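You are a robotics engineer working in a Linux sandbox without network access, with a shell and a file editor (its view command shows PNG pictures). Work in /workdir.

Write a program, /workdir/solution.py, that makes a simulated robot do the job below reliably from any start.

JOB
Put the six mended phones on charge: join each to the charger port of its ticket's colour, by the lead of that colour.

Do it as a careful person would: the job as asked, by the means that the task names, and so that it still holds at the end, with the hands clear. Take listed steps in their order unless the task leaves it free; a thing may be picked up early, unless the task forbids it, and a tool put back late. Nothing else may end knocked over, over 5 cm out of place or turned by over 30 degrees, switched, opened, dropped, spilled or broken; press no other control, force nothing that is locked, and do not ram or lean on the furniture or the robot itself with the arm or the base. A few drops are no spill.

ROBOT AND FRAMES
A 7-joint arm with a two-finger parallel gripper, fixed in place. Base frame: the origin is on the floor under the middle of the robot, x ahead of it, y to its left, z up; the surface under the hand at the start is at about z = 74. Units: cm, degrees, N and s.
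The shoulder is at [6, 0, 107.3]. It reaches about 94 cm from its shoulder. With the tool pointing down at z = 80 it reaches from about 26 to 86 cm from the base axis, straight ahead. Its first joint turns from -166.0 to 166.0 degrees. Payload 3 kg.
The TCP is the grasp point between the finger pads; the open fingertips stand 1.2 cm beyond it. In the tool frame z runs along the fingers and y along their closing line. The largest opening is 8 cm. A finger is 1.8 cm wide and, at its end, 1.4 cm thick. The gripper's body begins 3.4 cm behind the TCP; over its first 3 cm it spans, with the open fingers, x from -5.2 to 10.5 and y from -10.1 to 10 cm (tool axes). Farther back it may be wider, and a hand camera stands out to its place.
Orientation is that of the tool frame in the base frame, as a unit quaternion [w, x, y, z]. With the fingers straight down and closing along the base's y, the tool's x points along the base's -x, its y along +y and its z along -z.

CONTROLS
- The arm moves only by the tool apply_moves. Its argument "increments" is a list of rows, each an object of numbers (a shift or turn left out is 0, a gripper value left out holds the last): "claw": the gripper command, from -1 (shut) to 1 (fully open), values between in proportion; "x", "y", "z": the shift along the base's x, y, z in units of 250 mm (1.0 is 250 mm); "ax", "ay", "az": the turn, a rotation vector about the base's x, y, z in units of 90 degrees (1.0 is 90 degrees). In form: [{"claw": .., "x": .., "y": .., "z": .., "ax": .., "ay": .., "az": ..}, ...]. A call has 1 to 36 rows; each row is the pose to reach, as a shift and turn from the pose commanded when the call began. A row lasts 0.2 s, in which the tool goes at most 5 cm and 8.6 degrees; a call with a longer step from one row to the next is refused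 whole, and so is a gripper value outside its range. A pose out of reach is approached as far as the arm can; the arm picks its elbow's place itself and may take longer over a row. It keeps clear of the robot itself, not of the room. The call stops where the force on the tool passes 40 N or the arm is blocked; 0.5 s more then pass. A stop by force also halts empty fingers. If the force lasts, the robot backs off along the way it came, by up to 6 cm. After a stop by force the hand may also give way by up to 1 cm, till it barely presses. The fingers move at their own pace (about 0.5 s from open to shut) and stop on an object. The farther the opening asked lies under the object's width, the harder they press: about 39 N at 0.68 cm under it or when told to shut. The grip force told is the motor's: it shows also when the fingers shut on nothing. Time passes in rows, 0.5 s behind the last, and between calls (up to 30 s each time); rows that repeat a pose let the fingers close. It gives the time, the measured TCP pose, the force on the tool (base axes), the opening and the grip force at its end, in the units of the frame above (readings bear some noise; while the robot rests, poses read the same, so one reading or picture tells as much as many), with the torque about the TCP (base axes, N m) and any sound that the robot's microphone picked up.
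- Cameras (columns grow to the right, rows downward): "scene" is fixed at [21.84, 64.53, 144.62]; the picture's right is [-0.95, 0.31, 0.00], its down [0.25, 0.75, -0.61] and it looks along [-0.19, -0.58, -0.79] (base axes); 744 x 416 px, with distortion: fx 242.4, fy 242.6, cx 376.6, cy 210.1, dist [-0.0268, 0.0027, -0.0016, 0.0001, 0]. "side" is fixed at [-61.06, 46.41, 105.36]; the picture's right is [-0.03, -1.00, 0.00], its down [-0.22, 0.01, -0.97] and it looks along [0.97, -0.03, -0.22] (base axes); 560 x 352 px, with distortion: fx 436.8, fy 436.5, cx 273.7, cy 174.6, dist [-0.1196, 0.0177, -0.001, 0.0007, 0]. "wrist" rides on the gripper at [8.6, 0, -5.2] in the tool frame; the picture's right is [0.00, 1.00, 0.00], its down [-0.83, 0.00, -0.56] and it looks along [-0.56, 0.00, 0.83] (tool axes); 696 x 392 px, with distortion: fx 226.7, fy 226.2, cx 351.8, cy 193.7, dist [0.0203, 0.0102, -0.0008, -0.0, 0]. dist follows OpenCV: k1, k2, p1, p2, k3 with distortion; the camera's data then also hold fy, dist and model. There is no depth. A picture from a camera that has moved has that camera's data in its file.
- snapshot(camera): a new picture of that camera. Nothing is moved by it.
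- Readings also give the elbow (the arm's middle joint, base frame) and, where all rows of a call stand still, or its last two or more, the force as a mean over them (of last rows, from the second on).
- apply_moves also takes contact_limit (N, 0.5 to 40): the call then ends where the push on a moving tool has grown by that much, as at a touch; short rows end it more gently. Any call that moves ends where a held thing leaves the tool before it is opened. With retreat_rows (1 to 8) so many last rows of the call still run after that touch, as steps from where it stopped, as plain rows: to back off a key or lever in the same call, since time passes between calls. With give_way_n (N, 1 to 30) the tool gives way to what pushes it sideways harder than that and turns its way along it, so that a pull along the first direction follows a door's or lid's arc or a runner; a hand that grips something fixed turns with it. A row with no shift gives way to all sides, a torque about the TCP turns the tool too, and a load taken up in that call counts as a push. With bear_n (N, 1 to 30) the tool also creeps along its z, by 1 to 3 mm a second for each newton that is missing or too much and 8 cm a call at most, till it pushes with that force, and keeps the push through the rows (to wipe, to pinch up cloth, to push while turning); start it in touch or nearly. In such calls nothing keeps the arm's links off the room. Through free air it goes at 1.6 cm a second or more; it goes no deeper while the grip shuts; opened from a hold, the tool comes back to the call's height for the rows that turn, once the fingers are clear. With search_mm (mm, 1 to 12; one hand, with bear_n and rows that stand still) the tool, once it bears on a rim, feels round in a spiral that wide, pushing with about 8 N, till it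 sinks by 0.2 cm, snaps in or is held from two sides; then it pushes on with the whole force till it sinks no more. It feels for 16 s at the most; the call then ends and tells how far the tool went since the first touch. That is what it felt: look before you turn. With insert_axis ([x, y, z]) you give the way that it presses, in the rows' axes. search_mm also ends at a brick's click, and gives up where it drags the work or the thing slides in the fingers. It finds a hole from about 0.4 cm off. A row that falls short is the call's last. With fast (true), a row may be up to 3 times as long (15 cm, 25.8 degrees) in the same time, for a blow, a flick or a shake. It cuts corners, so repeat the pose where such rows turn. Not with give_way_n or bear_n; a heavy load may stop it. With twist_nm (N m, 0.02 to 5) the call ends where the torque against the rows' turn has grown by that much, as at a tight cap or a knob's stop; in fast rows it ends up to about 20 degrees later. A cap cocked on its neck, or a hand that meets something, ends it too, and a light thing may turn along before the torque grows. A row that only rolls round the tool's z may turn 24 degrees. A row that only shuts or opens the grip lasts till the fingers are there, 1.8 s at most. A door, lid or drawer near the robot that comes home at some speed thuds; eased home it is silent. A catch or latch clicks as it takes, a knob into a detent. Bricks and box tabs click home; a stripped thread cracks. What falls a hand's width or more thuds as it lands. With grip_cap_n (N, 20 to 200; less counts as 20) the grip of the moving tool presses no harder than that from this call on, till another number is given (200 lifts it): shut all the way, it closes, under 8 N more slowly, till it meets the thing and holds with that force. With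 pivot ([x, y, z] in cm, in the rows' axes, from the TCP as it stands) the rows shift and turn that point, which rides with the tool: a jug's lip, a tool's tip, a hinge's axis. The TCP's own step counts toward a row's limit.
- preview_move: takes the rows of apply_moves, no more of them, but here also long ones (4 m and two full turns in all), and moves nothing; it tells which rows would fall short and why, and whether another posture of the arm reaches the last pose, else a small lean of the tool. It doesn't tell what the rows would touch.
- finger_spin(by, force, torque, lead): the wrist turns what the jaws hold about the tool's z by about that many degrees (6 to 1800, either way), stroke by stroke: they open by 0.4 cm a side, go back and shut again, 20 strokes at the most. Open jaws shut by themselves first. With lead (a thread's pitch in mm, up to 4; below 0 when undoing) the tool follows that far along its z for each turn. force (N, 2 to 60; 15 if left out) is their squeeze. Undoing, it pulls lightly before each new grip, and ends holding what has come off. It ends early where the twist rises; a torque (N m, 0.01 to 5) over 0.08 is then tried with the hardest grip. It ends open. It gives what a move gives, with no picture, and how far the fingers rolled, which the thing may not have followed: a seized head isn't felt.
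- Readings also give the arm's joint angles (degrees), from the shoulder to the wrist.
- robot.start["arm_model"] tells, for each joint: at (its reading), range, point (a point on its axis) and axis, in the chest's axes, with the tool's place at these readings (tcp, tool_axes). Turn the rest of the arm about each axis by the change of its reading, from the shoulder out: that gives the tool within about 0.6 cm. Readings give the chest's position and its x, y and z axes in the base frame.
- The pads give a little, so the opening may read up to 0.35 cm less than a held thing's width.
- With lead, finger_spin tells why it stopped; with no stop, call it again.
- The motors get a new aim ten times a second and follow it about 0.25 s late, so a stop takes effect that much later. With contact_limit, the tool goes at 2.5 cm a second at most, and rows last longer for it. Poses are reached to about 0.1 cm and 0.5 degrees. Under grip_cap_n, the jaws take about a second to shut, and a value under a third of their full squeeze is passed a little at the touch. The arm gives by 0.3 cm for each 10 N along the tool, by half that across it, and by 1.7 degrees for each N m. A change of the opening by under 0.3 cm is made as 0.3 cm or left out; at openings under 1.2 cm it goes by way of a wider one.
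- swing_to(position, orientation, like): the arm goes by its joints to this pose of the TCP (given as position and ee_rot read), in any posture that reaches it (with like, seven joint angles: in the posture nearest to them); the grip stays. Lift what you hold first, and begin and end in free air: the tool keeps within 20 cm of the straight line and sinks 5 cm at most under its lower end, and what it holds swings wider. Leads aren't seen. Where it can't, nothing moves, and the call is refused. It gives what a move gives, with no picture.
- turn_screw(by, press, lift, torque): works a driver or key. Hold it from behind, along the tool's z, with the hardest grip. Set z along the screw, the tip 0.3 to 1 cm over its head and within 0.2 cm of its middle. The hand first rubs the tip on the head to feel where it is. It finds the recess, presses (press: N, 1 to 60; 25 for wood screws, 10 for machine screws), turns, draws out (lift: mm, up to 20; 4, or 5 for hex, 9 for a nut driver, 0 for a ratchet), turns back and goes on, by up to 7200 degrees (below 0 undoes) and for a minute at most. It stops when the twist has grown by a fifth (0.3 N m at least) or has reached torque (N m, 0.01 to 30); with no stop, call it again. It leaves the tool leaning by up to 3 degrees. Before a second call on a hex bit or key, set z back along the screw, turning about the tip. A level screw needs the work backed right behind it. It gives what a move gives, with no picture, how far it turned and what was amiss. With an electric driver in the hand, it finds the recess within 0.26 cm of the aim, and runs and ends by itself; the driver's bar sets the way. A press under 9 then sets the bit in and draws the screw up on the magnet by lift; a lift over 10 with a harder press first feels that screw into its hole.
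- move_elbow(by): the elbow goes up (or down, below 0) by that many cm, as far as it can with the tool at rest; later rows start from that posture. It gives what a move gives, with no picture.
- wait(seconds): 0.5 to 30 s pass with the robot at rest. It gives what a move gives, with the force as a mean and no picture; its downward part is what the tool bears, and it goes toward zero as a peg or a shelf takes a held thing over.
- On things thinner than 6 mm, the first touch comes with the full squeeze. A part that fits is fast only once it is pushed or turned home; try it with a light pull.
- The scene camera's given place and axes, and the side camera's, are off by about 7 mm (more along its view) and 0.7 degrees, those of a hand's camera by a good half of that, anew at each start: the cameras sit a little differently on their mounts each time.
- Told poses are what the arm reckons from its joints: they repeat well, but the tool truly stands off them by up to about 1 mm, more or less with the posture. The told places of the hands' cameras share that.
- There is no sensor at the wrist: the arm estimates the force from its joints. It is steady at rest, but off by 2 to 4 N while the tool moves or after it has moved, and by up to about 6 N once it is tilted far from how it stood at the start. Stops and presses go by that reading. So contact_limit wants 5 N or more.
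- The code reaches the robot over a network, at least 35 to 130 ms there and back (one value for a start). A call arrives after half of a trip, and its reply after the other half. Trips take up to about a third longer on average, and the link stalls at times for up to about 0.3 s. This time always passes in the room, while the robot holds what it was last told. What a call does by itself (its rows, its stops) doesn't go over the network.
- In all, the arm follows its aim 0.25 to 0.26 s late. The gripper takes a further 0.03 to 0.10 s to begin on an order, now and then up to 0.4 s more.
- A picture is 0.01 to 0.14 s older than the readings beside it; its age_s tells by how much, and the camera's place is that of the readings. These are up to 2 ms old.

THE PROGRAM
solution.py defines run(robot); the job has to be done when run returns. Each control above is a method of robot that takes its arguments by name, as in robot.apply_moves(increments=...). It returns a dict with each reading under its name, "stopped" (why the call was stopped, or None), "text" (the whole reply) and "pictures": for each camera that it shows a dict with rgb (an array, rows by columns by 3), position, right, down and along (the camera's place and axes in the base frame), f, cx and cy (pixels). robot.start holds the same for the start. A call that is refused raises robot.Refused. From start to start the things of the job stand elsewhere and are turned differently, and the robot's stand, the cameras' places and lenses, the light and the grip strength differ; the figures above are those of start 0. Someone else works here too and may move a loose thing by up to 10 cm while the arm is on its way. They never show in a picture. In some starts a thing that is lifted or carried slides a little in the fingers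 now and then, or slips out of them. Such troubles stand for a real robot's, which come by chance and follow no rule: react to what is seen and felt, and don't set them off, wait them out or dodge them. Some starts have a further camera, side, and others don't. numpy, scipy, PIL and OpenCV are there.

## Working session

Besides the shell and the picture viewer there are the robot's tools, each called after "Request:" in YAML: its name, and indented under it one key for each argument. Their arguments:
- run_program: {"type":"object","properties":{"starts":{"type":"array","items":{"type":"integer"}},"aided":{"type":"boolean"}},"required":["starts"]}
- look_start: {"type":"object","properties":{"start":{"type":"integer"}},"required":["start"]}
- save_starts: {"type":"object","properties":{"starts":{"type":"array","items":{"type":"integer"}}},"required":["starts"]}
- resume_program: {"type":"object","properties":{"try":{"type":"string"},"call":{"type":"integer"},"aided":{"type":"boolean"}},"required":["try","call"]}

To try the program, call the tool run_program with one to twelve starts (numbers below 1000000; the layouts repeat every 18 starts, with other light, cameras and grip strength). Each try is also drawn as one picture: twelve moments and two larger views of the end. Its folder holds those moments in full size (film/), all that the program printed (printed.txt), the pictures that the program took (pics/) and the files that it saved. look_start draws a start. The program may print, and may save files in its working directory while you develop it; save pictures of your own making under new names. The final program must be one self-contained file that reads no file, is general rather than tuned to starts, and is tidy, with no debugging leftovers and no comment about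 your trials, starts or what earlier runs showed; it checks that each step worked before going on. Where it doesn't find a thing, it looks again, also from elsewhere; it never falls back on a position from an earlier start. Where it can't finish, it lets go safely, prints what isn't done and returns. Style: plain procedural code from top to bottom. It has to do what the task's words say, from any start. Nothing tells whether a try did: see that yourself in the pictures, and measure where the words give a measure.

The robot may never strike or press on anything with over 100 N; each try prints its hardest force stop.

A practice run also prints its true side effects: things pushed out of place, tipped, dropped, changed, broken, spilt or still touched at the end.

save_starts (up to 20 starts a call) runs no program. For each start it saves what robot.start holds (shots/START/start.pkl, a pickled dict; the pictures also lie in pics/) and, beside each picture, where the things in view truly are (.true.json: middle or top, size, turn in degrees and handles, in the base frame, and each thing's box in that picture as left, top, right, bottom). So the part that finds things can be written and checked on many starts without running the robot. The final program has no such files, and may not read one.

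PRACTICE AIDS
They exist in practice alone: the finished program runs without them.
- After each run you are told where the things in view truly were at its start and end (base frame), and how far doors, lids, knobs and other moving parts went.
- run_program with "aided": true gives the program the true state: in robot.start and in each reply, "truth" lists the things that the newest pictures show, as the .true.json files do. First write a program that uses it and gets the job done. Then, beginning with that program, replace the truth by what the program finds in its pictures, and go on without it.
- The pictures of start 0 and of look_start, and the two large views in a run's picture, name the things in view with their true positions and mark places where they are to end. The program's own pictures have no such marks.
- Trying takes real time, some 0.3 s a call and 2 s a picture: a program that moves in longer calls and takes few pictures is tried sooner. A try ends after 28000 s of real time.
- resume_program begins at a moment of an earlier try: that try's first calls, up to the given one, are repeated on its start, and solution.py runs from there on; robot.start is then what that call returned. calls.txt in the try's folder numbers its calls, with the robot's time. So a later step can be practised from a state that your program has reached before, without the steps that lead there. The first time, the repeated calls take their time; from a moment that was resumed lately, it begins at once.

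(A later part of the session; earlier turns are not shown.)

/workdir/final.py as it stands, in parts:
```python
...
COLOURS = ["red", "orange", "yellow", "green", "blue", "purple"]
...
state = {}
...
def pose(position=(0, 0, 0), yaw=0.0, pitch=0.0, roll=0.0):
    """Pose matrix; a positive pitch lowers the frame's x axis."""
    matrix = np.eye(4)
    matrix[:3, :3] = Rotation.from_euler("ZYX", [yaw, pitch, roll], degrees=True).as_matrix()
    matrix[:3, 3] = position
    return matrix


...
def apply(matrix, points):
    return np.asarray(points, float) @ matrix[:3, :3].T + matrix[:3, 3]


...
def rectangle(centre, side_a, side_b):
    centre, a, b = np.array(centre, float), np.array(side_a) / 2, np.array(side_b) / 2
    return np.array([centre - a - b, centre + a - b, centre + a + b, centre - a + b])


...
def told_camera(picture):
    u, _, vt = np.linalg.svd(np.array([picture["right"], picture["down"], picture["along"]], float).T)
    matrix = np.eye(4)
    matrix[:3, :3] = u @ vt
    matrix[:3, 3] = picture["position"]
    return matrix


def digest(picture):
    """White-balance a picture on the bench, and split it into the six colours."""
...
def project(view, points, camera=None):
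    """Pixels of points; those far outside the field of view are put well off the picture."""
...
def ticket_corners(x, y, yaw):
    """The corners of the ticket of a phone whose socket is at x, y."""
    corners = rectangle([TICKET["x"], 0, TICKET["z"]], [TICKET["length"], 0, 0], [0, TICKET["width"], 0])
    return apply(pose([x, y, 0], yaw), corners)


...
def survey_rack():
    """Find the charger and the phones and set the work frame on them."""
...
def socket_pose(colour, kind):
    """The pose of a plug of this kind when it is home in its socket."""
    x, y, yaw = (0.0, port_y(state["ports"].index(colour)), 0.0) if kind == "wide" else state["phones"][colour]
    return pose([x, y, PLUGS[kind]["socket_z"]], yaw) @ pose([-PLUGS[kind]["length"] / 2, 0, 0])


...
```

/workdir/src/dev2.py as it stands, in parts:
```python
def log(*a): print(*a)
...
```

```bash
cd /workdir; grep -n "def plug_in" -B24 -A32 src/p4.py | cut -c1-220; cat src/dev.py
```

```text
416-        for side in (0.85, -0.85, 0.0):
417-            move(pose([-back, side, 0.0]) @ goal, step=0.4, contact_limit=6)
418-    move(goal, step=0.4, rest=2, contact_limit=12)
419-    return hand()[2, 3] < goal[2, 3] + 0.25
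420-
421-
422-def push_home(plug, seated):
423-    """Push the held plug along its axis to the hand pose seated, and on to its stop; tell whether it snapped in."""
424-    rest, peak, limit, snapped = force(), 0.0, 32.0, False
425-    log_trace = []
426-    for depth in np.arange((aim() - seated)[0, 3] + 0.2, 1.3, 0.15):
427-        through = send([pose([depth, 0, 0]) @ seated] * 2)
428-        push, gap = (rest - force())[0], (seated - hand())[0, 3]
429-        peak = max(peak, push)
430-        log_trace.append((round(depth, 2), round(gap, 2), (rest - force()).round().astype(int).tolist()))
431-        if "snap" in state["reading"]["text"]:
432-            snapped, limit = True, min(limit, peak + 4.0)
433-        if not through or push > (22.0 if gap > PLUGS[plug["kind"]]["tip"] - 0.2 else limit):
434-            break
435-    log('  push', snapped, rest.round(1), (hand() - seated)[:3, 3].round(2), ' '.join(f'{a}:{b}:{c}' for a, b, c in log_trace).replace(', ', ','))
436-    move(pose(hand()[:3, 3] - aim()[:3, 3]) @ aim(), rest=2)
437-    return snapped
438-
439-
440:def plug_in(plug, held):
441-    """Carry the held plug to its socket and push it home; tell whether it snapped in."""
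442-    size, socket = PLUGS[plug["kind"]], socket_pose(plug["colour"], plug["kind"])
443-    for attempt in range(3):
444-        if not carry(pose([-4.0, 0, 1.3]) @ socket @ np.linalg.inv(held)):
445-            return False
446-        view = look()
447-        held = check_hold(plug, held, view)
448-        if held is None:
449-            return False
450-        seated = sight_socket(plug["colour"], plug["kind"], view) @ np.linalg.inv(held)
451-        if not in_reach(pose([0.4, 0, 0]) @ seated):
452-            log('  out of reach')
453-            return False
454-        clear = pose([-size["tip"] - 0.35, 0, 0]) @ seated
455-        if lower_between(clear, attempt > 0 and plug["kind"] == "wide"):
456-            if push_home(plug, seated):
457-                dump('snapped', plug, seated)
458-                set_fingers(size["grip"] + (0.33 if plug["kind"] == "wide" else 0.8))
459-                move(aim() @ pose([0, 0, 3.0]), step=0.5, rest=0)
460-                return True
461-            move(clear, step=0.4)
462-    return False
463-
464-
465-def sight_seat(plug):
466-    """A seated plug's pose relative to where it belongs, as seen from above; None if it is not seen in its socket."""
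467-    view = look_from(reachable(pose([-3.0, plug["pose"][1, 3] + 2.0, 8.0], 90, 20)))
468-    socket = sight_socket(plug["colour"], plug["kind"], view)
469-    fits = [fit_plug(plug["colour"], plug["kind"], socket @ pose([-out, 0, 0]), [view], [0.3, 0.1, 0.05, 4, 2, 2],
470-                     [7, 5, 3, 2, 2]) for out in (0.0, 0.4, 0.8)]
471-    placed, support = max(fits, key=lambda it: it[1][0] - ((it[0] - socket)[0, 3] > 0.25))
472-    log('  SEAT', name(plug), round((socket - placed)[0, 3], 2), angles(placed).round(), support.round(2))


import pickle
LOGF=[]
def log(*a):
    LOGF.append(' '.join(str(x) for x in a)); open('log.txt','w').write('\n'.join(LOGF)+'\n')
NUM=[0]
_look=look
def look():
    rb=state['robot']; picture=rb.snapshot(camera='wrist')['pictures']['wrist']
    view=digest(picture); view["hand_in_base"]=told_camera(picture)@np.linalg.inv(state["told_mount"]); state["aim_in_base"]=view["hand_in_base"]
    view['rgb']=picture['rgb']; NUM[0]+=1; view['n']=NUM[0]
    cv2.imwrite(f'w{NUM[0]:03d}.png',picture['rgb'][:,:,::-1])
    pickle.dump(dict(picture={k:v for k,v in picture.items() if k!='rgb'},state={k:v for k,v in state.items() if k in('frame','mount','told_mount','ports','phones','home','tries','misses','mistaken','edge','wall','on_top','goes','span')},grip=state['reading']['grip_width']),open(f'w{NUM[0]:03d}.pkl','wb'))
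    L=[i for i,l in enumerate(LOGF) if not l.startswith('  UW')]
    if L: LOGF[L[-1]]+=f' [w{NUM[0]}]'
    return view
JOINTS=[]
_send=send
def send(path,opening=None,**o):
    r=_send(path,opening,**o); JOINTS.append([state['reading']['time_s'],*state['reading']['joint angles'],*hand()[:3,3].round(1),*angles(hand()).round()]); np.savetxt('joints.txt',JOINTS,fmt='%.1f'); return r
_uw=unwind_arm
def unwind_arm():
    r=state['reading']; _uw()
    if r is not state['reading']: JOINTS.append([-state['reading']['time_s'],*state['reading']['joint angles'],*hand()[:3,3].round(1),*angles(hand()).round()])
def dump(what,*a):
    if what=='survey':
        xs,ys=np.arange(-38,3,0.1),np.arange(-48,48,0.1); im=np.zeros((len(xs),len(ys),3),np.uint8)
        for view,lo,hi in a[0]:
            px=project(view,grid(xs,ys,0.3)).astype(np.float32); m=((ys>lo[1]+3)|(lo[1]<-44))&((ys<hi[1]-3)|(hi[1]>44))
            im[:,m]=cv2.remap(view['rgb'],px[...,0],px[...,1],cv2.INTER_LINEAR)[:,m,::-1]
        for p in a[1]:
            q=apply(p['pose'],[[0,0,0],[3,0,0]]); q=((q[:,1::-1]-[-48,-38])*10).round().astype(int)
            cv2.line(im,tuple(q[0].tolist()),tuple(q[1].tolist()),(0,0,0) if p['kind']=='wide' else (255,255,255),1)
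        cv2.imwrite(f's{NUM[0]:03d}.png',im)
    if what=='obst':
        t,f,p=a; im=np.full(t.shape+(3,),255,np.uint8); im[t>0]=(120,120,120); im[f>0]=(0,0,255); im=cv2.resize(im,None,fx=3,fy=3,interpolation=0)
        for x,s,o,c in((p['entry'],p['side'],p['gap'],(255,0,0)),(p['hold'],0,p['opening'],(0,160,0))):
            for k in(-1,1): cv2.rectangle(im,(int((s+k*o/2+4.55)*30),int((x-.9+7.05)*30)),(int((s+k*(o/2+1.42)+4.55)*30),int((x+.9+7.05)*30)),c,1)
        cv2.imwrite(f'o{NUM[0]:03d}.png',im)
```

```bash
cd /workdir; cat > t_far.py <<'E'
import pickle,sys,glob,numpy as np,cv2
import final as F
def load(run,n):
    d=pickle.load(open(f'runs/{run}/w{n:03d}.pkl','rb')); F.state.update(d['state'])
    p=dict(d['picture']); p['rgb']=cv2.imread(f'runs/{run}/w{n:03d}.png')[:,:,::-1].copy()
    v=F.digest(p); v['rgb']=p['rgb']; v['hand_in_base']=F.told_camera(p)@np.linalg.inv(F.state['told_mount']); return v
if __name__=='__main__':
    run=sys.argv[1]; ims=[]
    for n in map(int,sys.argv[2:]):
        v=load(run,n)
        im=cv2.resize(v['rgb'][:,:,::-1],None,fx=4,fy=4,interpolation=cv2.INTER_CUBIC)
        c=F.project(v,F.ticket_corners(*F.state['phones'][2]))
        cv2.polylines(im,[((c+.5)*4-.5).round().astype(np.int32)],True,(0,0,255),1)
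        s=F.socket_pose(2,'slim'); q=F.project(v,F.apply(s,F.rectangle([1.095,0,0],[0,.84,0],[0,0,.26])))
        cv2.polylines(im,[((q+.5)*4-.5).round().astype(np.int32)],True,(0,255,0),1)
        ims.append(im[0:1150,900:1900])
    for c in range(6): print(F.COLOURS[c],F.state['phones'][c].round(2),(F.state['frame']@F.socket_pose(c,'slim'))[:3,3].round(2))
    cv2.imwrite('v/a.png',np.hstack(ims))
E
python t_far.py 043_start3112 134 161; for r in runs/03[67]*; do echo $r; grep -A6 "slim yellow plug of" $r/log.txt | grep "socket\|push" | cut -c1-200; done
```

```text
red [2.000e-02 2.367e+01 3.000e-02] [15.2  77.13 76.62]
orange [  0.03 -23.57   0.03] [48.63 43.76 76.62]
yellow [ 2.00e-02  3.24e+01 -1.00e-02] [ 9.03 83.3  76.62]
green [1.000e-02 1.501e+01 0.000e+00] [21.32 71.01 76.62]
blue [  0.04 -32.13  -0.04] [54.69 37.71 76.62]
purple [  0.02 -15.     0.04] [42.57 49.81 76.62]
runs/036_start330
  socket [ 0.03 -0.03  0.  ] [0.91]
runs/036_start349
  socket [0.02 0.01 0.01] [0.37]
  push True [-0.  -0.9  0.1] [ 0.2   0.13 -0.04] -0.75:0.79:[1,1,0] -0.6:0.59:[2,0,1] -0.45:0.47:[2,-1,1] -0.3:0.38:[3,-1,1] -0.15:0.27:[6,0,2] -0.0:0.2:[7,1,1] 0.15:0.17:[9,0,1] 0.3:-0.08:[9,0,0] 0.4
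runs/036_start368
  socket [0.01 0.   0.01] [0.11]
  socket [0.01 0.   0.  ] [0.11]
  socket [0.01 0.   0.01] [0.14]
  push True [-0.3 -1.5  3. ] [0.08 0.11 0.02] -0.75:0.75:[1,0,0] -0.6:0.64:[2,0,0] -0.45:0.49:[2,0,1] -0.3:0.36:[5,1,0] -0.15:0.31:[7,1,2] -0.0:0.18:[9,2,0] 0.15:0.02:[9,3,-1] 0.3:-0.08:[13,5,-3] [w12
runs/036_start387
  socket [-0.02  0.03 -0.01] [0.98]
  push True [ 0.2 -1.5  0.2] [ 0.14  0.07 -0.02] -0.75:0.86:[0,0,-1] -0.6:0.69:[0,0,-2] -0.45:0.58:[1,-1,-1] -0.3:0.43:[3,1,-2] -0.15:0.42:[7,2,-3] 0.0:0.37:[5,2,-1] 0.15:0.23:[9,2,-3] 0.3:0.02:[8,0,-
runs/036_start406
  socket [-0.   -0.05 -0.  ] [0.98]
  push True [-1.6  1.  -0.5] [ 0.19  0.05 -0.07] -0.75:0.77:[0,1,0] -0.6:0.58:[0,2,1] -0.45:0.49:[1,2,0] -0.3:0.31:[1,0,1] -0.15:0.29:[3,1,0] -0.0:0.22:[8,3,-1] 0.15:-0.02:[7,1,-1] 0.3:-0.14:[7,2,0] 0
runs/036_start425
  socket [0.02 0.01 0.  ] [0.74]
  push True [-0.4 -1.9  1.9] [ 0.22  0.11 -0.03] -0.75:0.78:[0,-1,0] -0.6:0.54:[1,-1,1] -0.45:0.44:[1,-1,1] -0.3:0.3:[3,-1,1] -0.15:0.26:[5,-2,0] 0.0:0.1:[7,0,0] 0.15:0.03:[8,1,0] 0.3:-0.11:[8,1,-1] 0
runs/037_start444
  socket [0.05 0.02 0.01] [0.98]
  push True [-0.3 -0.  -0.2] [0.07 0.05 0.04] -0.75:0.77:[1,0,0] -0.6:0.61:[1,0,1] -0.45:0.5:[4,0,0] -0.3:0.45:[6,1,-1] -0.15:0.37:[7,1,-2] -0.0:0.27:[10,2,-2] 0.15:0.12:[11,1,-2] 0.3:-0.05:[9,0,-1] 0
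runs/037_start463
  socket [-0.05  0.05 -0.02] [0.95]
  push True [-0.8  0.2  1.4] [ 0.15 -0.01  0.  ] -0.75:0.76:[0,0,0] -0.6:0.64:[0,0,1] -0.45:0.47:[3,0,1] -0.3:0.4:[5,0,1] -0.15:0.3:[6,1,2] 0.0:0.23:[8,1,0] 0.15:0.15:[9,1,0] 0.3:-0.0:[10,1,0] 0.45:-0
runs/037_start482
  socket [0.02 0.   0.01] [0.2]
  socket [-0.01  0.   -0.  ] [0.22]
  push True [-0.9  1.2  1. ] [0.08 0.02 0.05] -0.75:0.81:[0,0,1] -0.6:0.66:[1,-1,0] -0.45:0.45:[2,-1,1] -0.3:0.43:[4,0,0] -0.15:0.38:[7,0,-1] 0.0:0.3:[10,2,-1] 0.15:0.15:[10,2,-1] 0.3:-0.08:[10,4,-2] 
runs/037_start501
  socket [0.05 0.07 0.  ] [0.96]
  push True [-0.7  1.4  0.2] [ 0.18  0.11 -0.02] -0.75:0.71:[1,0,0] -0.6:0.61:[1,0,1] -0.45:0.43:[2,-1,1] -0.3:0.32:[4,-1,0] -0.15:0.24:[6,0,0] -0.0:0.24:[9,2,-1] 0.15:0.02:[10,2,-1] 0.3:-0.12:[9,2,-1
runs/037_start520
  socket [0.   0.07 0.  ] [0.45]
  push True [-0.  -0.7  1.4] [0.1  0.08 0.01] -0.75:0.81:[0,0,0] -0.6:0.68:[1,1,0] -0.45:0.55:[2,1,0] -0.3:0.42:[4,0,0] -0.15:0.34:[5,1,0] 0.0:0.2:[7,2,-1] 0.15:0.1:[8,2,-1] 0.3:0.03:[8,1,-1] 0.45:-0.
runs/037_start539
  socket [-0.05 -0.04 -0.02] [0.95]
  push True [-1.2 -0.1  1.3] [ 0.22  0.05 -0.06] -0.75:0.8:[-1,0,1] -0.6:0.67:[0,0,1] -0.45:0.49:[-1,-1,1] -0.3:0.39:[1,0,0] -0.15:0.28:[3,0,0] 0.0:0.18:[6,1,0] 0.15:0.12:[8,2,0] 0.3:-0.07:[9,2,0] 0.4
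```

View /workdir/v/a.png

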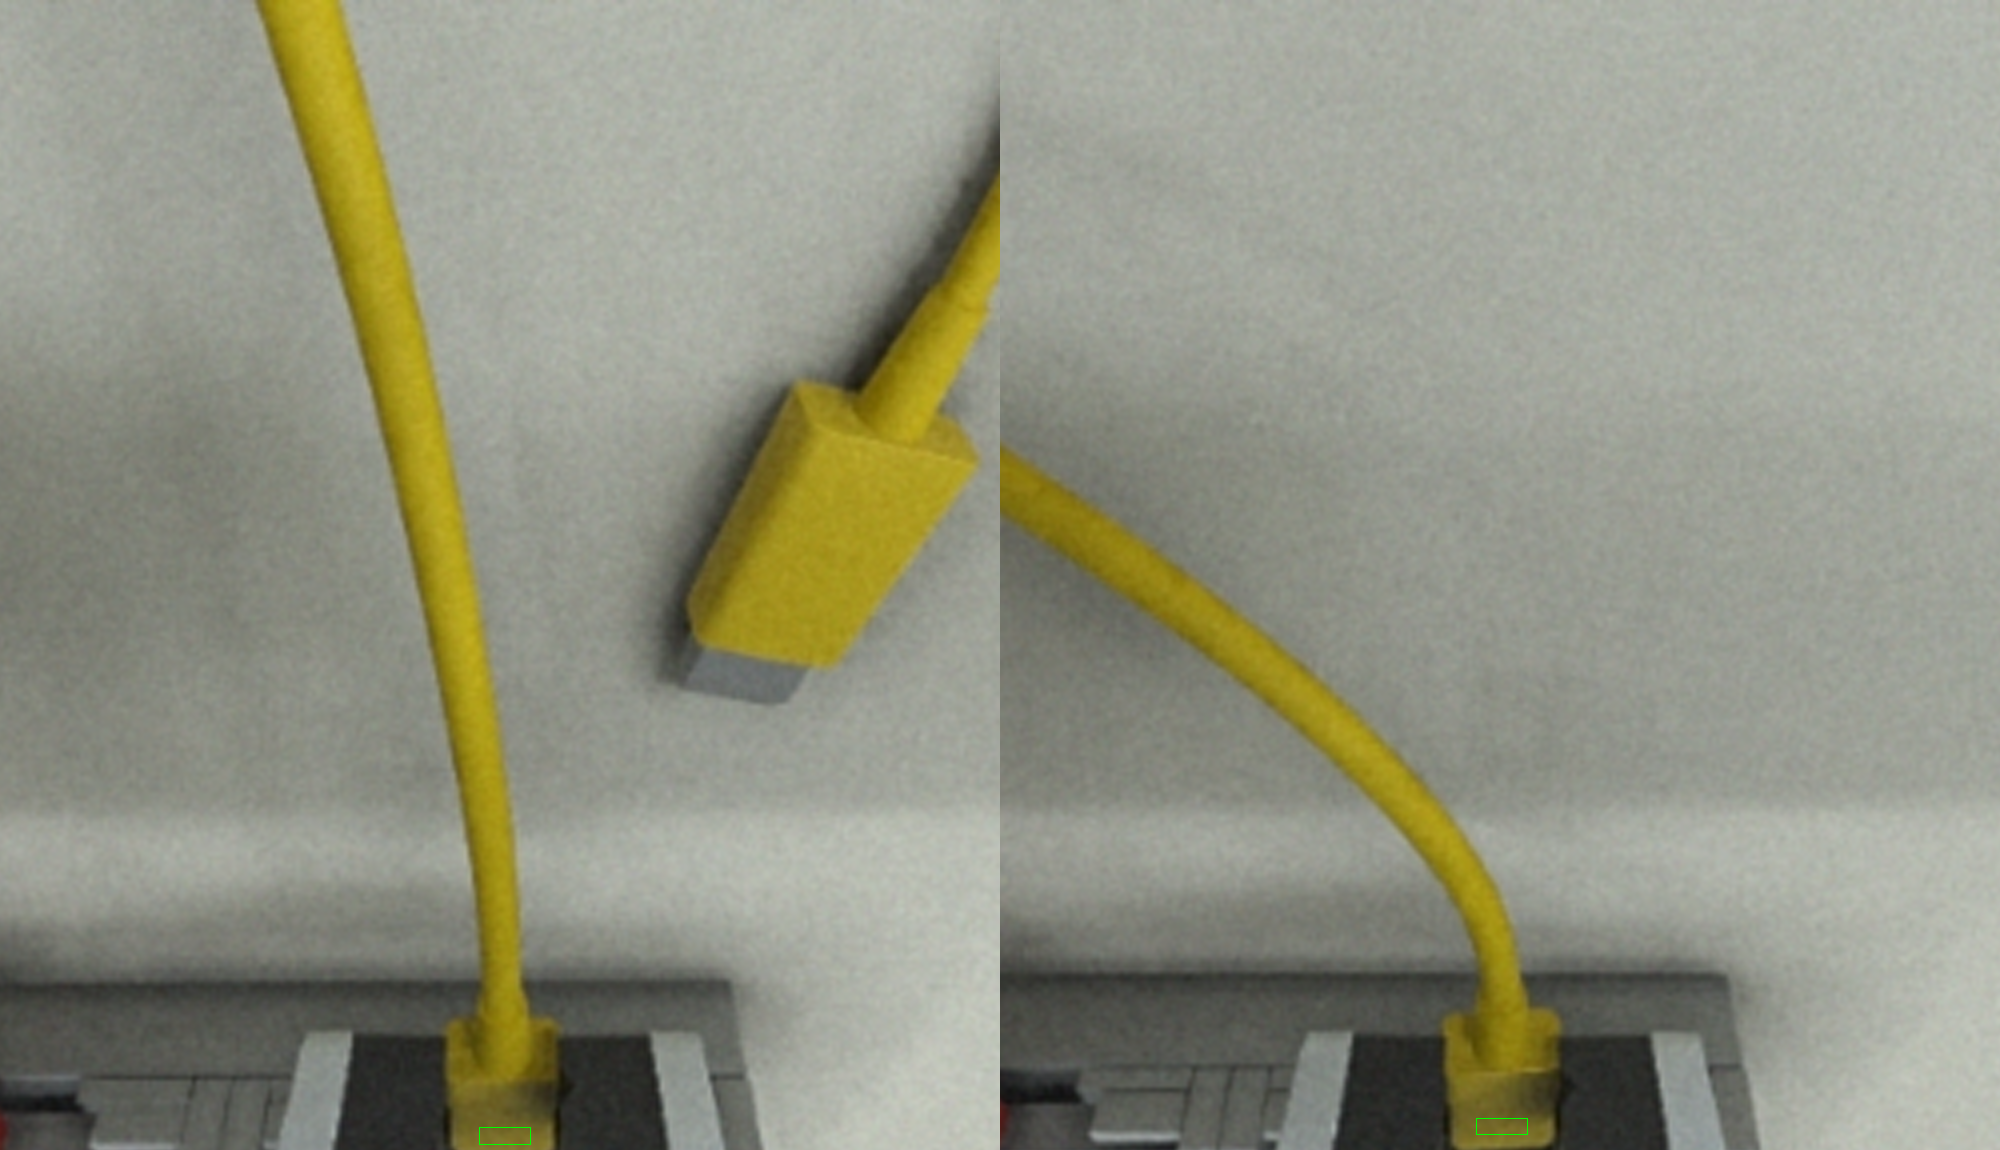

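```bash
cd /workdir; cat > t_far2.py <<'E'
from t_far import *
run=sys.argv[1]; ims=[]
d=pickle.load(open(f'runs/{run}/w010.pkl','rb'))['state']
for n in map(int,sys.argv[2:]):
    v=load(run,n); F.state.update(d)
    k=1.4
    im=cv2.resize(v['rgb'][:,:,::-1],None,fx=k,fy=k,interpolation=cv2.INTER_CUBIC)
    for col in range(6):
        c=F.project(v,F.ticket_corners(*F.state['phones'][col]))
        if np.abs(c).max()<1500: cv2.polylines(im,[((c+.5)*k-.5).round().astype(np.int32)],True,(255,0,255),1)
    ims.append(im)
while len(ims)%2: ims.append(ims[-1]*0)
cv2.imwrite('v/a.png',np.vstack([np.hstack(ims[i:i+2]) for i in range(0,len(ims),2)]))
E
python t_far2.py 043_start3112 134 2 3 4 5 6; head -8 runs/043_start3112/log.txt | cut -c1-400; for r in runs/03[67]*; do python - <<E
import pickle
s=pickle.load(open('$r/w010.pkl','rb'))['state']; print('$r',sorted(round(float(p[1]),2) for p in s['phones'].values()))
E
done
```

```text
support [-8.3   0.12  6.42] [ 23.67 -23.57  32.4   15.01 -32.13 -15.  ] [w7] [w8] [w9] [w10] [w11]
  costs {'r': 0.0, 'o': 0.0, 'y': 17.3, 'g': 4.6, 'b': 18.2, 'p': 17.4}
0 wide orange plug of 12 [-10.3 -24.9   0.4] [30.  0.  0.] t 34.9 [w12] [w13]
  inspect [-10.4  -24.95   0.47] [30.  0. -1.] [0.91 0.89] 0.85 [1.8, 1.37, 1.8, 1.65, 1.8]
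  plan {'cost': 0.0, 'hold': -0.2, 'opening': 2.46, 'entry': -0.2, 'gap': 2.46, 'side': 0.0, 'squeeze': 200.0, 'draw_back': -0.0} way 1.0 [w14]
  held [0.26 0.   0.32] [0.  3.4 0. ] -> [0.2  0.03 0.3 ] [ 0.2  3.3 -0. ] [0.73] cov 0.0 1.51
  socket [-0.01 -0.03  0.01] [0.75]
  push True [ 1.4  2.7 -0.9] [-0.07  0.04 -0.04] -1.02:1.04:[1,1,1] -0.87:0.92:[1,1,1] -0.72:0.83:[4,2,0] -0.57:0.75:[5,2,-1] -0.42:0.7:[7,2,-2] -0.27:0.6:[9,3,-2] -0.12:0.56:[13,4,-3] 0.03:0.36:[12,4,-2] 0.18:0.15:[10,4,-2] 0.33:0.15:[14,5,-3] 0.48:0.07:[18,6,-4] [w15] [w16] [w17] [w18] [w19]
runs/036_start330 [-32.22, -23.62, -15.02, 14.99, 23.64, 32.23]
runs/036_start349 [-32.16, -23.59, -14.98, 15.0, 23.58, 32.19]
runs/036_start368 [-32.19, -23.6, -14.98, 15.0, 23.58, 32.18]
runs/036_start387 [-32.16, -23.59, -14.99, 15.01, 23.57, 32.17]
runs/036_start406 [-32.25, -23.63, -14.98, 15.01, 23.58, 32.22]
runs/036_start425 [-32.2, -23.59, -14.96, 15.01, 23.6, 32.19]
runs/037_start463 [-32.21, -23.56, -14.96, 15.0, 23.59, 32.18]
runs/037_start501 [-32.19, -23.59, -14.99, 14.98, 23.55, 32.11]
runs/037_start520 [-32.2, -23.61, -14.98, 14.99, 23.57, 32.15]Traceback (most recent call last):
  File "<stdin>", line 2, in <module>
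KeyError: 'phones'
Traceback (most recent call last):
  File "<stdin>", line 2, in <module>
KeyError: 'phones'
Traceback (most recent call last):
  File "<stdin>", line 2, in <module>
KeyError: 'phones'
```

View /workdir/v/a.png

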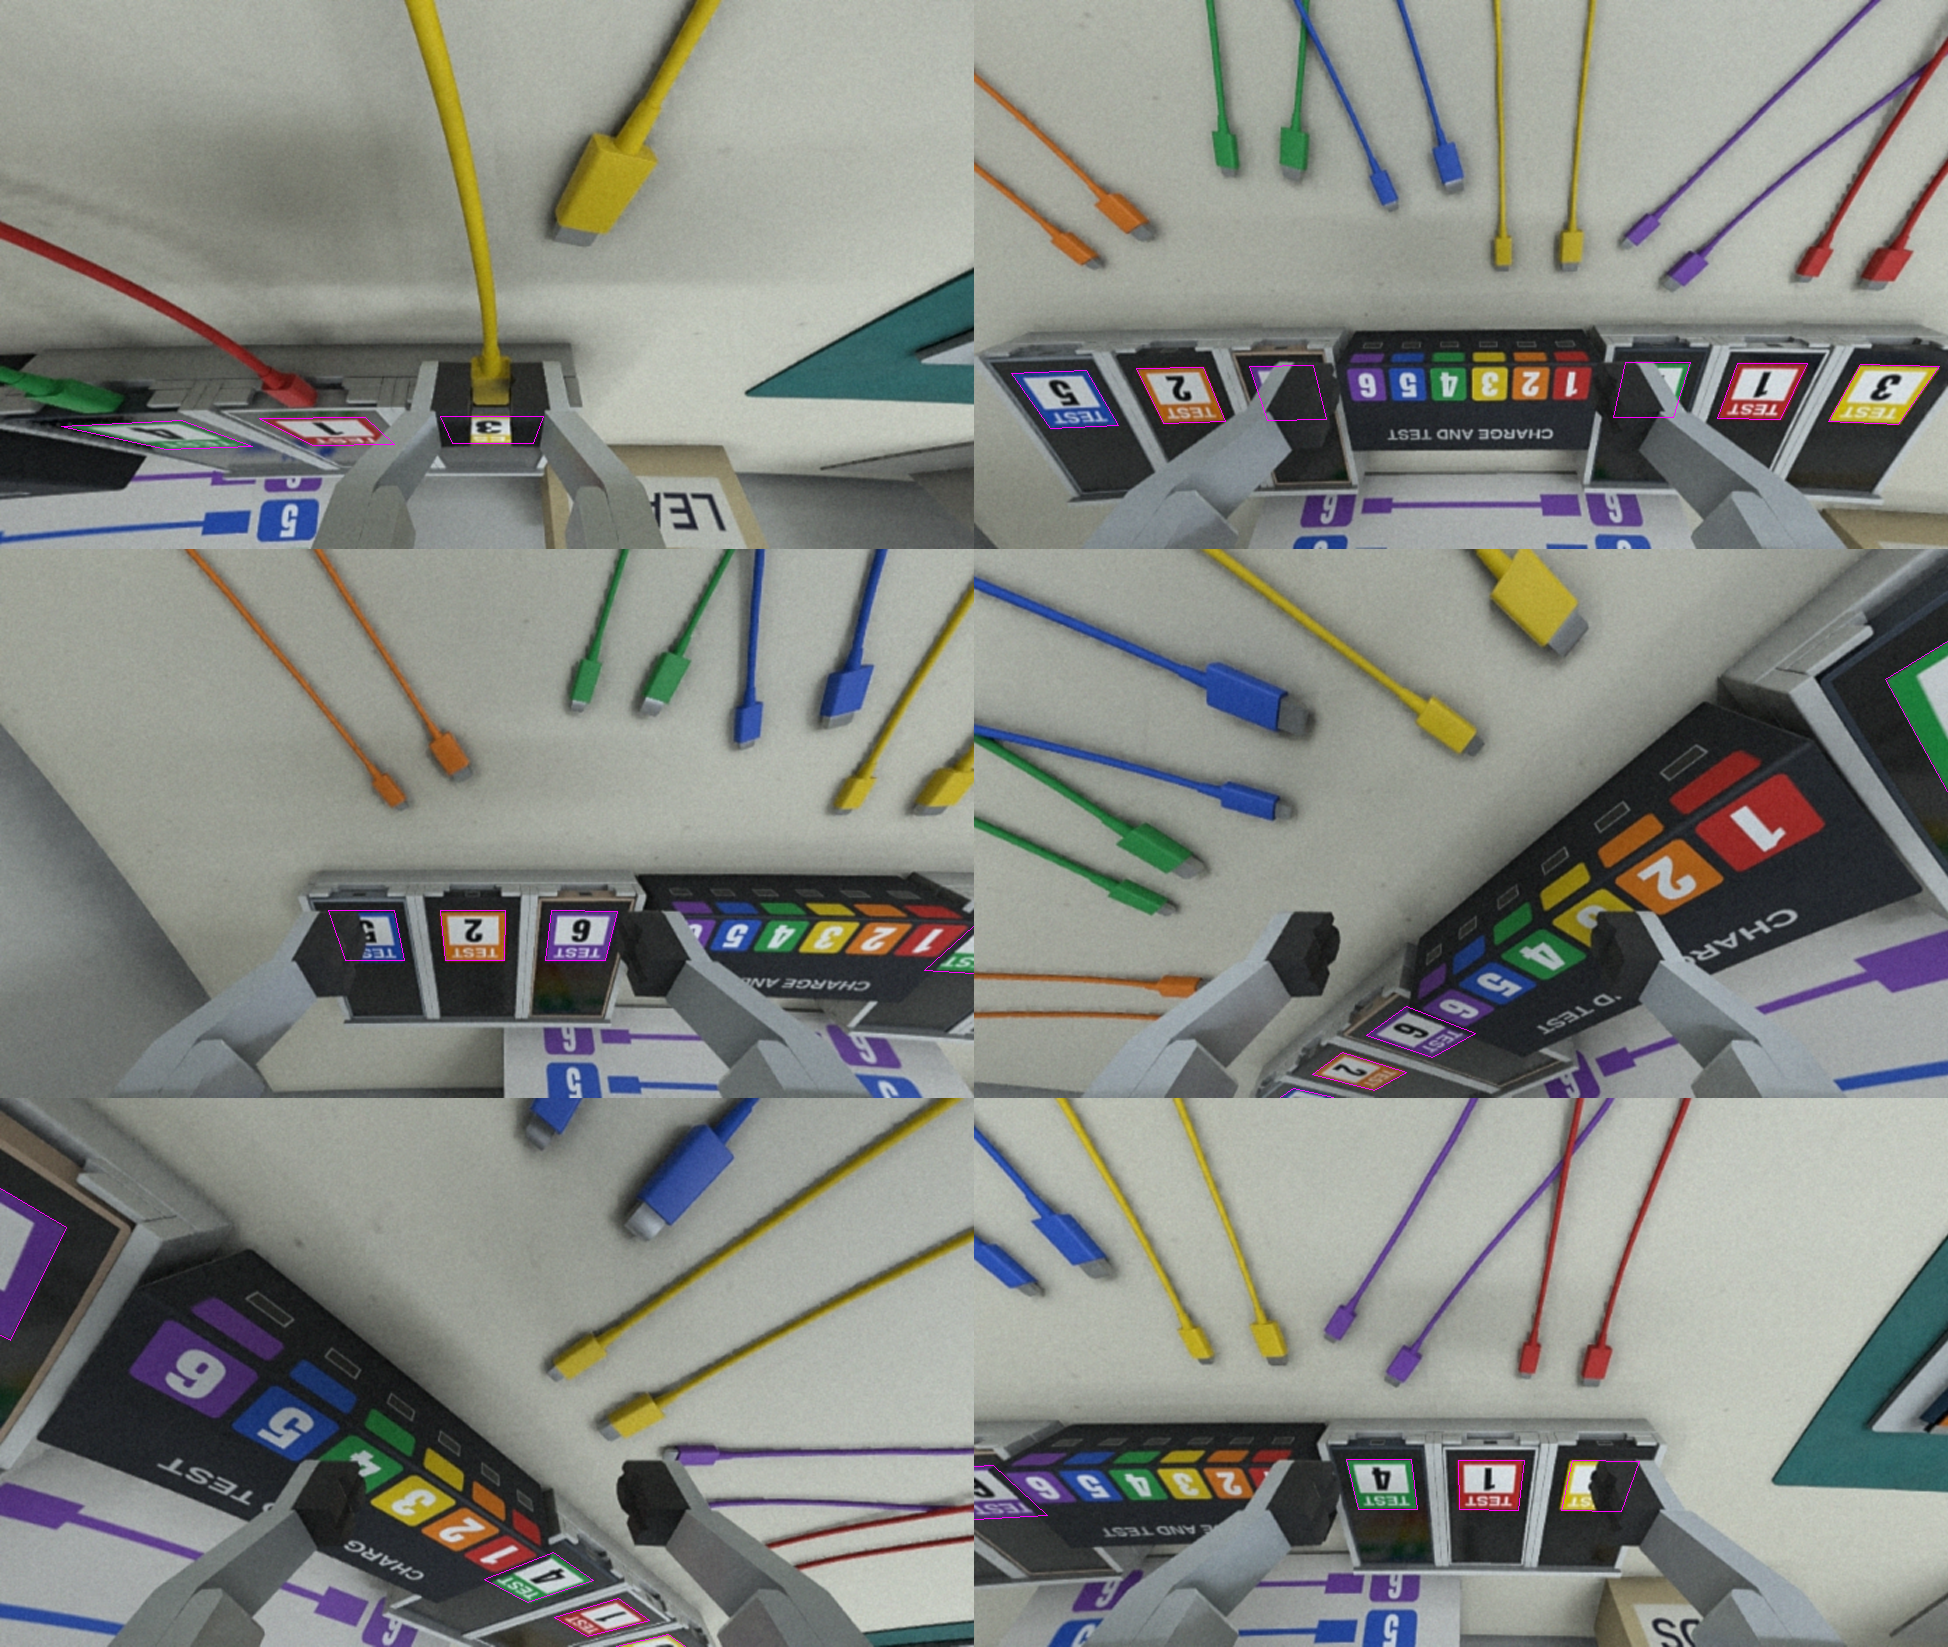

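```bash
cd /workdir; cat > t_far3.py <<'E'
from t_far import *
run='043_start3112'; ims=[]
d=pickle.load(open(f'runs/{run}/w010.pkl','rb'))['state']
for n,col in ((2,2),(6,2),(6,0),(2,4),(3,4),(2,0)):
    v=load(run,n); F.state.update(d)
    k=7
    c=F.project(v,F.ticket_corners(*F.state['phones'][col])); x,y=c.mean(0).astype(int); x=min(x,696-46)
    im=cv2.resize(v['rgb'][y-35:y+35,x-45:x+45,::-1],None,fx=k,fy=k,interpolation=cv2.INTER_CUBIC)
    cv2.polylines(im,[((c-[x-45,y-35]+.5)*k-.5).round().astype(np.int32)],True,(255,0,255),1)
    ims.append(im)
cv2.imwrite('v/a.png',np.vstack([np.hstack(ims[i:i+3]) for i in range(0,len(ims),3)]))
E
python t_far3.py
cat > t_cal.py <<'E'
import glob,cv2,json,sys,numpy as np,pickle
import final as F
def pics(run): return sorted(glob.glob(f'{run}/pics/*wrist.png'),key=lambda f:int(f.split('/')[-1].split('_')[0]))
def load(f):
    p=json.load(open(f[:-3]+'json')); p['rgb']=cv2.imread(f)[:,:,::-1].copy(); return p
def view(f):
    p=load(f); v=F.digest(p); v['rgb']=p['rgb']; v['hand_in_base']=F.told_camera(p)@np.linalg.inv(F.state['told_mount']); return v
mount=pickle.load(open('runs/037_start444/w010.pkl','rb'))['state']['told_mount']
F.move=F.travel=lambda *a,**k:True; F.reachable=lambda o,off=np.eye(4):o; F.hand=lambda:F.pose([30,30,20])
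for run in sorted(sum((glob.glob('runs/'+a) for a in sys.argv[1:]),[])):
    fs=pics(run); it=iter(fs[1:]); F.state.update(frame=F.pose([0,0,74.]),told_mount=mount,mount=mount,home=set())
    F.look=lambda:view(next(it)); F.survey_rack()
    P=np.array(sorted(F.state['phones'].values(),key=lambda p:p[1]))
    print(run[5:],(P[:,1]-[-32.19,-23.59,-14.99,14.99,23.59,32.19]).round(2),P[:,0].round(2))
E
python t_cal.py '03[489]*' '042*'
```

```text
034_start216 [ 0.   -0.02  0.    0.03  0.01  0.01] [-0.01 -0.    0.01 -0.01 -0.02 -0.02]
034_start235 [ 0.01  0.    0.02  0.01 -0.03 -0.04] [-0.    0.01  0.01 -0.   -0.01 -0.02]
034_start254 [-0.01 -0.01 -0.01  0.01  0.   -0.01] [ 0.02  0.    0.01  0.01 -0.02 -0.05]
034_start273 [-0.04 -0.04 -0.05 -0.01  0.    0.  ] [-0.02 -0.02  0.01 -0.01 -0.01  0.01]
034_start292 [-0.   -0.   -0.01  0.01  0.   -0.  ] [ 0.03  0.01  0.02 -0.01 -0.02 -0.03]
034_start311 [-0.01 -0.02 -0.01  0.04  0.02  0.04] [ 0.02 -0.    0.   -0.02 -0.02 -0.01]
038_start1011 [-0.09 -0.05 -0.01  0.03  0.04  0.06] [ 0.04  0.04  0.02 -0.    0.03  0.04]
038_start1032 [-0.02 -0.03  0.    0.03  0.01  0.  ] [ 0.02  0.    0.01 -0.02 -0.02 -0.01]
038_start1053 [-0.04 -0.05 -0.02  0.02  0.02  0.04] [ 0.02  0.01  0.01 -0.   -0.01 -0.01]
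038_start1074 [-0.02 -0.03  0.02  0.03  0.   -0.01] [-0.01 -0.01  0.01 -0.01 -0.01  0.  ]
038_start1095 [ 0.04  0.01  0.01 -0.   -0.07 -0.1 ] [-0.02 -0.03 -0.   -0.01 -0.05  0.01]
038_start1116 [-0.08 -0.03  0.01  0.03  0.01  0.01] [ 0.02  0.02  0.01 -0.02 -0.03 -0.04]
039_start2000 [ 0.02  0.02 -0.01  0.   -0.02 -0.07] [-0.01 -0.01  0.01 -0.03 -0.07 -0.08]
039_start2003 [-0.01 -0.02 -0.    0.02  0.04  0.02] [-0.    0.01  0.03  0.01  0.01 -0.02]
039_start2006 [0.01 0.   0.01 0.02 0.   0.04] [-0.02 -0.01 -0.01  0.02  0.01 -0.01]
039_start2009 [-0.02 -0.04 -0.01 -0.01  0.    0.01] [ 0.03  0.01  0.01 -0.01 -0.04 -0.05]
039_start2012 [-0.03 -0.02 -0.02  0.02  0.02  0.04] [ 0.06  0.03  0.03  0.   -0.02 -0.04]
039_start2015 [ 0.07  0.03  0.01 -0.02 -0.03 -0.07] [-0.03 -0.02  0.01 -0.01 -0.06 -0.09]
042_start3007 [-0.03 -0.03 -0.01  0.01 -0.01 -0.01] [ 0.    0.    0.01 -0.   -0.01  0.  ]
042_start3028 [-0.02 -0.03 -0.01  0.02  0.03  0.05] [0.04 0.02 0.02 0.02 0.02 0.01]
042_start3049 [ 0.01  0.   -0.01  0.01  0.08  0.13] [-0.01  0.    0.03  0.01 -0.01 -0.07]
042_start3070 [-0.01 -0.01 -0.    0.01 -0.03 -0.05] [ 0.06  0.04  0.03  0.   -0.03 -0.05]
042_start3091 [ 0.   -0.02  0.01  0.02 -0.01 -0.03] [0.01 0.02 0.   0.   0.01 0.01]
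042_start3112 [ 0.06  0.02  0.01 -0.02  0.01  0.1 ] [ 0.02  0.02  0.02 -0.   -0.01 -0.02]
042_start3134 [-0.02 -0.03 -0.01  0.02  0.02  0.04] [0.01 0.01 0.02 0.01 0.01 0.01]
042_start3155 [-0.03 -0.04  0.01  0.05 -0.01 -0.01] [-0.   -0.    0.02  0.01 -0.   -0.01]
042_start3176 [ 0.02 -0.    0.01  0.01 -0.   -0.03] [-0.01 -0.01  0.01 -0.   -0.03 -0.07]
042_start3197 [-0.   -0.01  0.05  0.05  0.03  0.07] [-0.02  0.    0.02  0.01  0.03  0.05]
042_start3218 [-0.03 -0.03  0.    0.01  0.01  0.01] [-0.    0.    0.01 -0.01 -0.01 -0.02]
042_start3239 [ 0.01 -0.01 -0.01  0.01  0.01  0.  ] [ 0.03  0.01  0.   -0.02 -0.03 -0.03]
```

View /workdir/v/a.png

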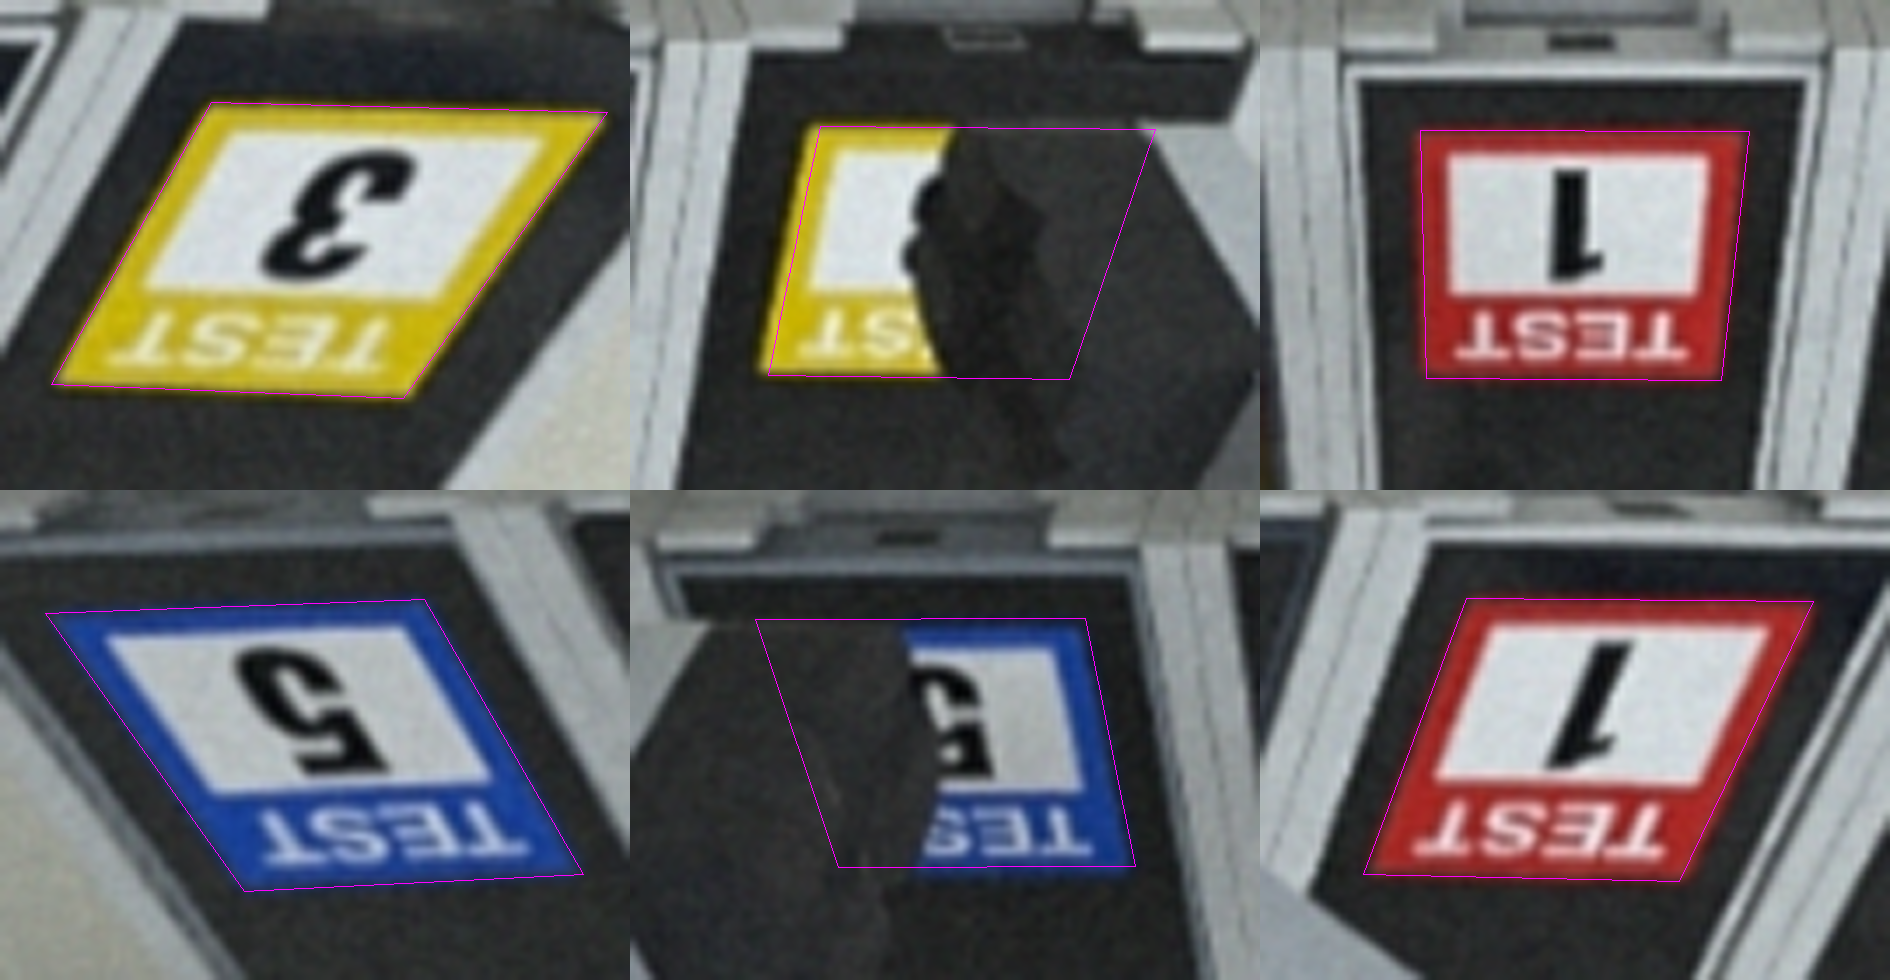

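```bash
cd /workdir; python - <<'E'
import glob,re
tot=0
for f in sorted(glob.glob('runs/0[23]*/log.txt')):
    cur=None; seq=[]
    def flush():
        if any(s[0]=='F' for s in seq): print(f[5:-8],cur,' '.join(seq))
    for l in open(f):
        m=re.match(r'\d+ (\w+ \w+) plug',l)
        if m or re.match(r'\d+ LAY',l) or 'SEAT' in l: flush(); cur=m and m.group(1); seq=[]
        m=re.match(r'\s+push (True|False) \[.*?\] \[(.*?)\]',l)
        if m and cur: tot+=1; seq.append(m.group(1)[0]+'('+','.join(m.group(2).split())+')')
    flush()
print(tot)
E
grep -n "def survey_rack" -A50 src/p2.py src/p3.py | cut -c1-190 | head -70
```

```text
022_start9 slim orange F(-0.74,0.01,-0.24) F(-0.81,0.02,-0.1) T(-0.09,0.01,0.13)
027_start62 wide yellow F(-0.39,0.,0.06) F(-0.29,-0.01,0.02) F(-0.21,0.01,-0.)
027_start62 wide yellow F(-0.87,0.08,0.23) T(-0.12,0.06,-0.05)
029_start69 wide purple F(-0.,0.11,-0.33) T(0.2,0.09,-0.04)
030_start80 wide blue F(-0.52,-0.,-0.12) T(0.02,0.,-0.06)
030_start84 wide red F(-0.82,-0.02,-0.07) F(-0.81,0.03,-0.08) F(-0.84,0.02,-0.08)
033_start99 wide blue F(-0.16,0.05,-0.07) F(-0.14,0.08,-0.14) F(-0.09,0.06,-0.11)
036_start425 wide green F(-0.54,0.06,-0.06) F(-0.56,0.05,-0.07) T(0.06,0.04,-0.06)
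037_start501 wide purple F(-0.54,0.11,-0.01) F(-0.48,0.08,-0.03) T(0.18,0.08,-0.05)
584
src/p2.py:103:def survey_rack():
src/p2.py-104-    """Find the charger and the phones and set the work frame on them."""
src/p2.py-105-    found = search_for_charger()
src/p2.py-106-    if not found:
src/p2.py-107-        return False
src/p2.py-108-    state["frame"] = state["frame"] @ found[0]
src/p2.py-109-    move(pose([-7, 0, 16], 0, 12))
src/p2.py-110-    views = [look()]
src/p2.py-111-    found = find_charger(views[0]) or (np.eye(4), found[1])
src/p2.py-112-    state["frame"] = state["frame"] @ found[0]
src/p2.py-113-    state["ports"] = found[1]
src/p2.py-114-    stations = [pose([-8, -22, 14], 0, 5), pose([-3, 0, 7], -50), pose([-3, 0, 7], 50), pose([-8, 22, 14], 0, 5)]
src/p2.py-115-    for shift in ([0, 0, 0], [-3, 4, 5], [-3, -4, 8]):
src/p2.py-116-        views += [look_from(pose(shift) @ station) for station in stations]
src/p2.py-117-        tickets = find_tickets(views)
src/p2.py-118-        if len(tickets) == len(COLOURS):
src/p2.py-119-            break
src/p2.py-120-    if tickets:
src/p2.py-121-        calibrate(views, tickets)
src/p2.py-122-        log('support', state["mount"][:3, 3].round(2), np.array(list(state["phones"].values()))[:, 1].round(2))
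src/p2.py-123-    return bool(tickets)
src/p2.py-124-
src/p2.py-125-
src/p2.py-126-def socket_pose(colour, kind):
src/p2.py-127-    """The pose of a plug of this kind when it is home in its socket."""
src/p2.py-128-    x, y, yaw = (0.0, port_y(state["ports"].index(colour)), 0.0) if kind == "wide" else state["phones"][colour]
src/p2.py-129-    return pose([x, y, PLUGS[kind]["socket_z"]], yaw) @ pose([-PLUGS[kind]["length"] / 2, 0, 0])
src/p2.py-130-
src/p2.py-131-
src/p2.py-132-def sight_socket(colour, kind, view):
src/p2.py-133-    """The socket's pose as this view shows it, by the labels or the ticket over it."""
src/p2.py-134-    if kind == "wide":
src/p2.py-135-        corners, channels = np.vstack([label_corners(index) for index in range(6)]), np.repeat(state["ports"], 2)
src/p2.py-136-    else:
src/p2.py-137-        corners, channels = ticket_corners(*state["phones"][colour]), [colour]
src/p2.py-138-    shapes = [(np.arange(4) + 4 * i, channel, True) for i, channel in enumerate(channels)]
src/p2.py-139-    shift, support = fit(lambda values, seen: project(seen, corners + values), shapes, [view],
src/p2.py-140-                         np.zeros(3), [0.1, 0.15, 0.03], [5, 3, 2])
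src/p2.py-141-    log('  socket', shift.round(2), support.round(2))
src/p2.py-142-    return pose(shift * (support[0] > 0.3)) @ socket_pose(colour, kind)
src/p2.py-143-
src/p2.py-144-
```

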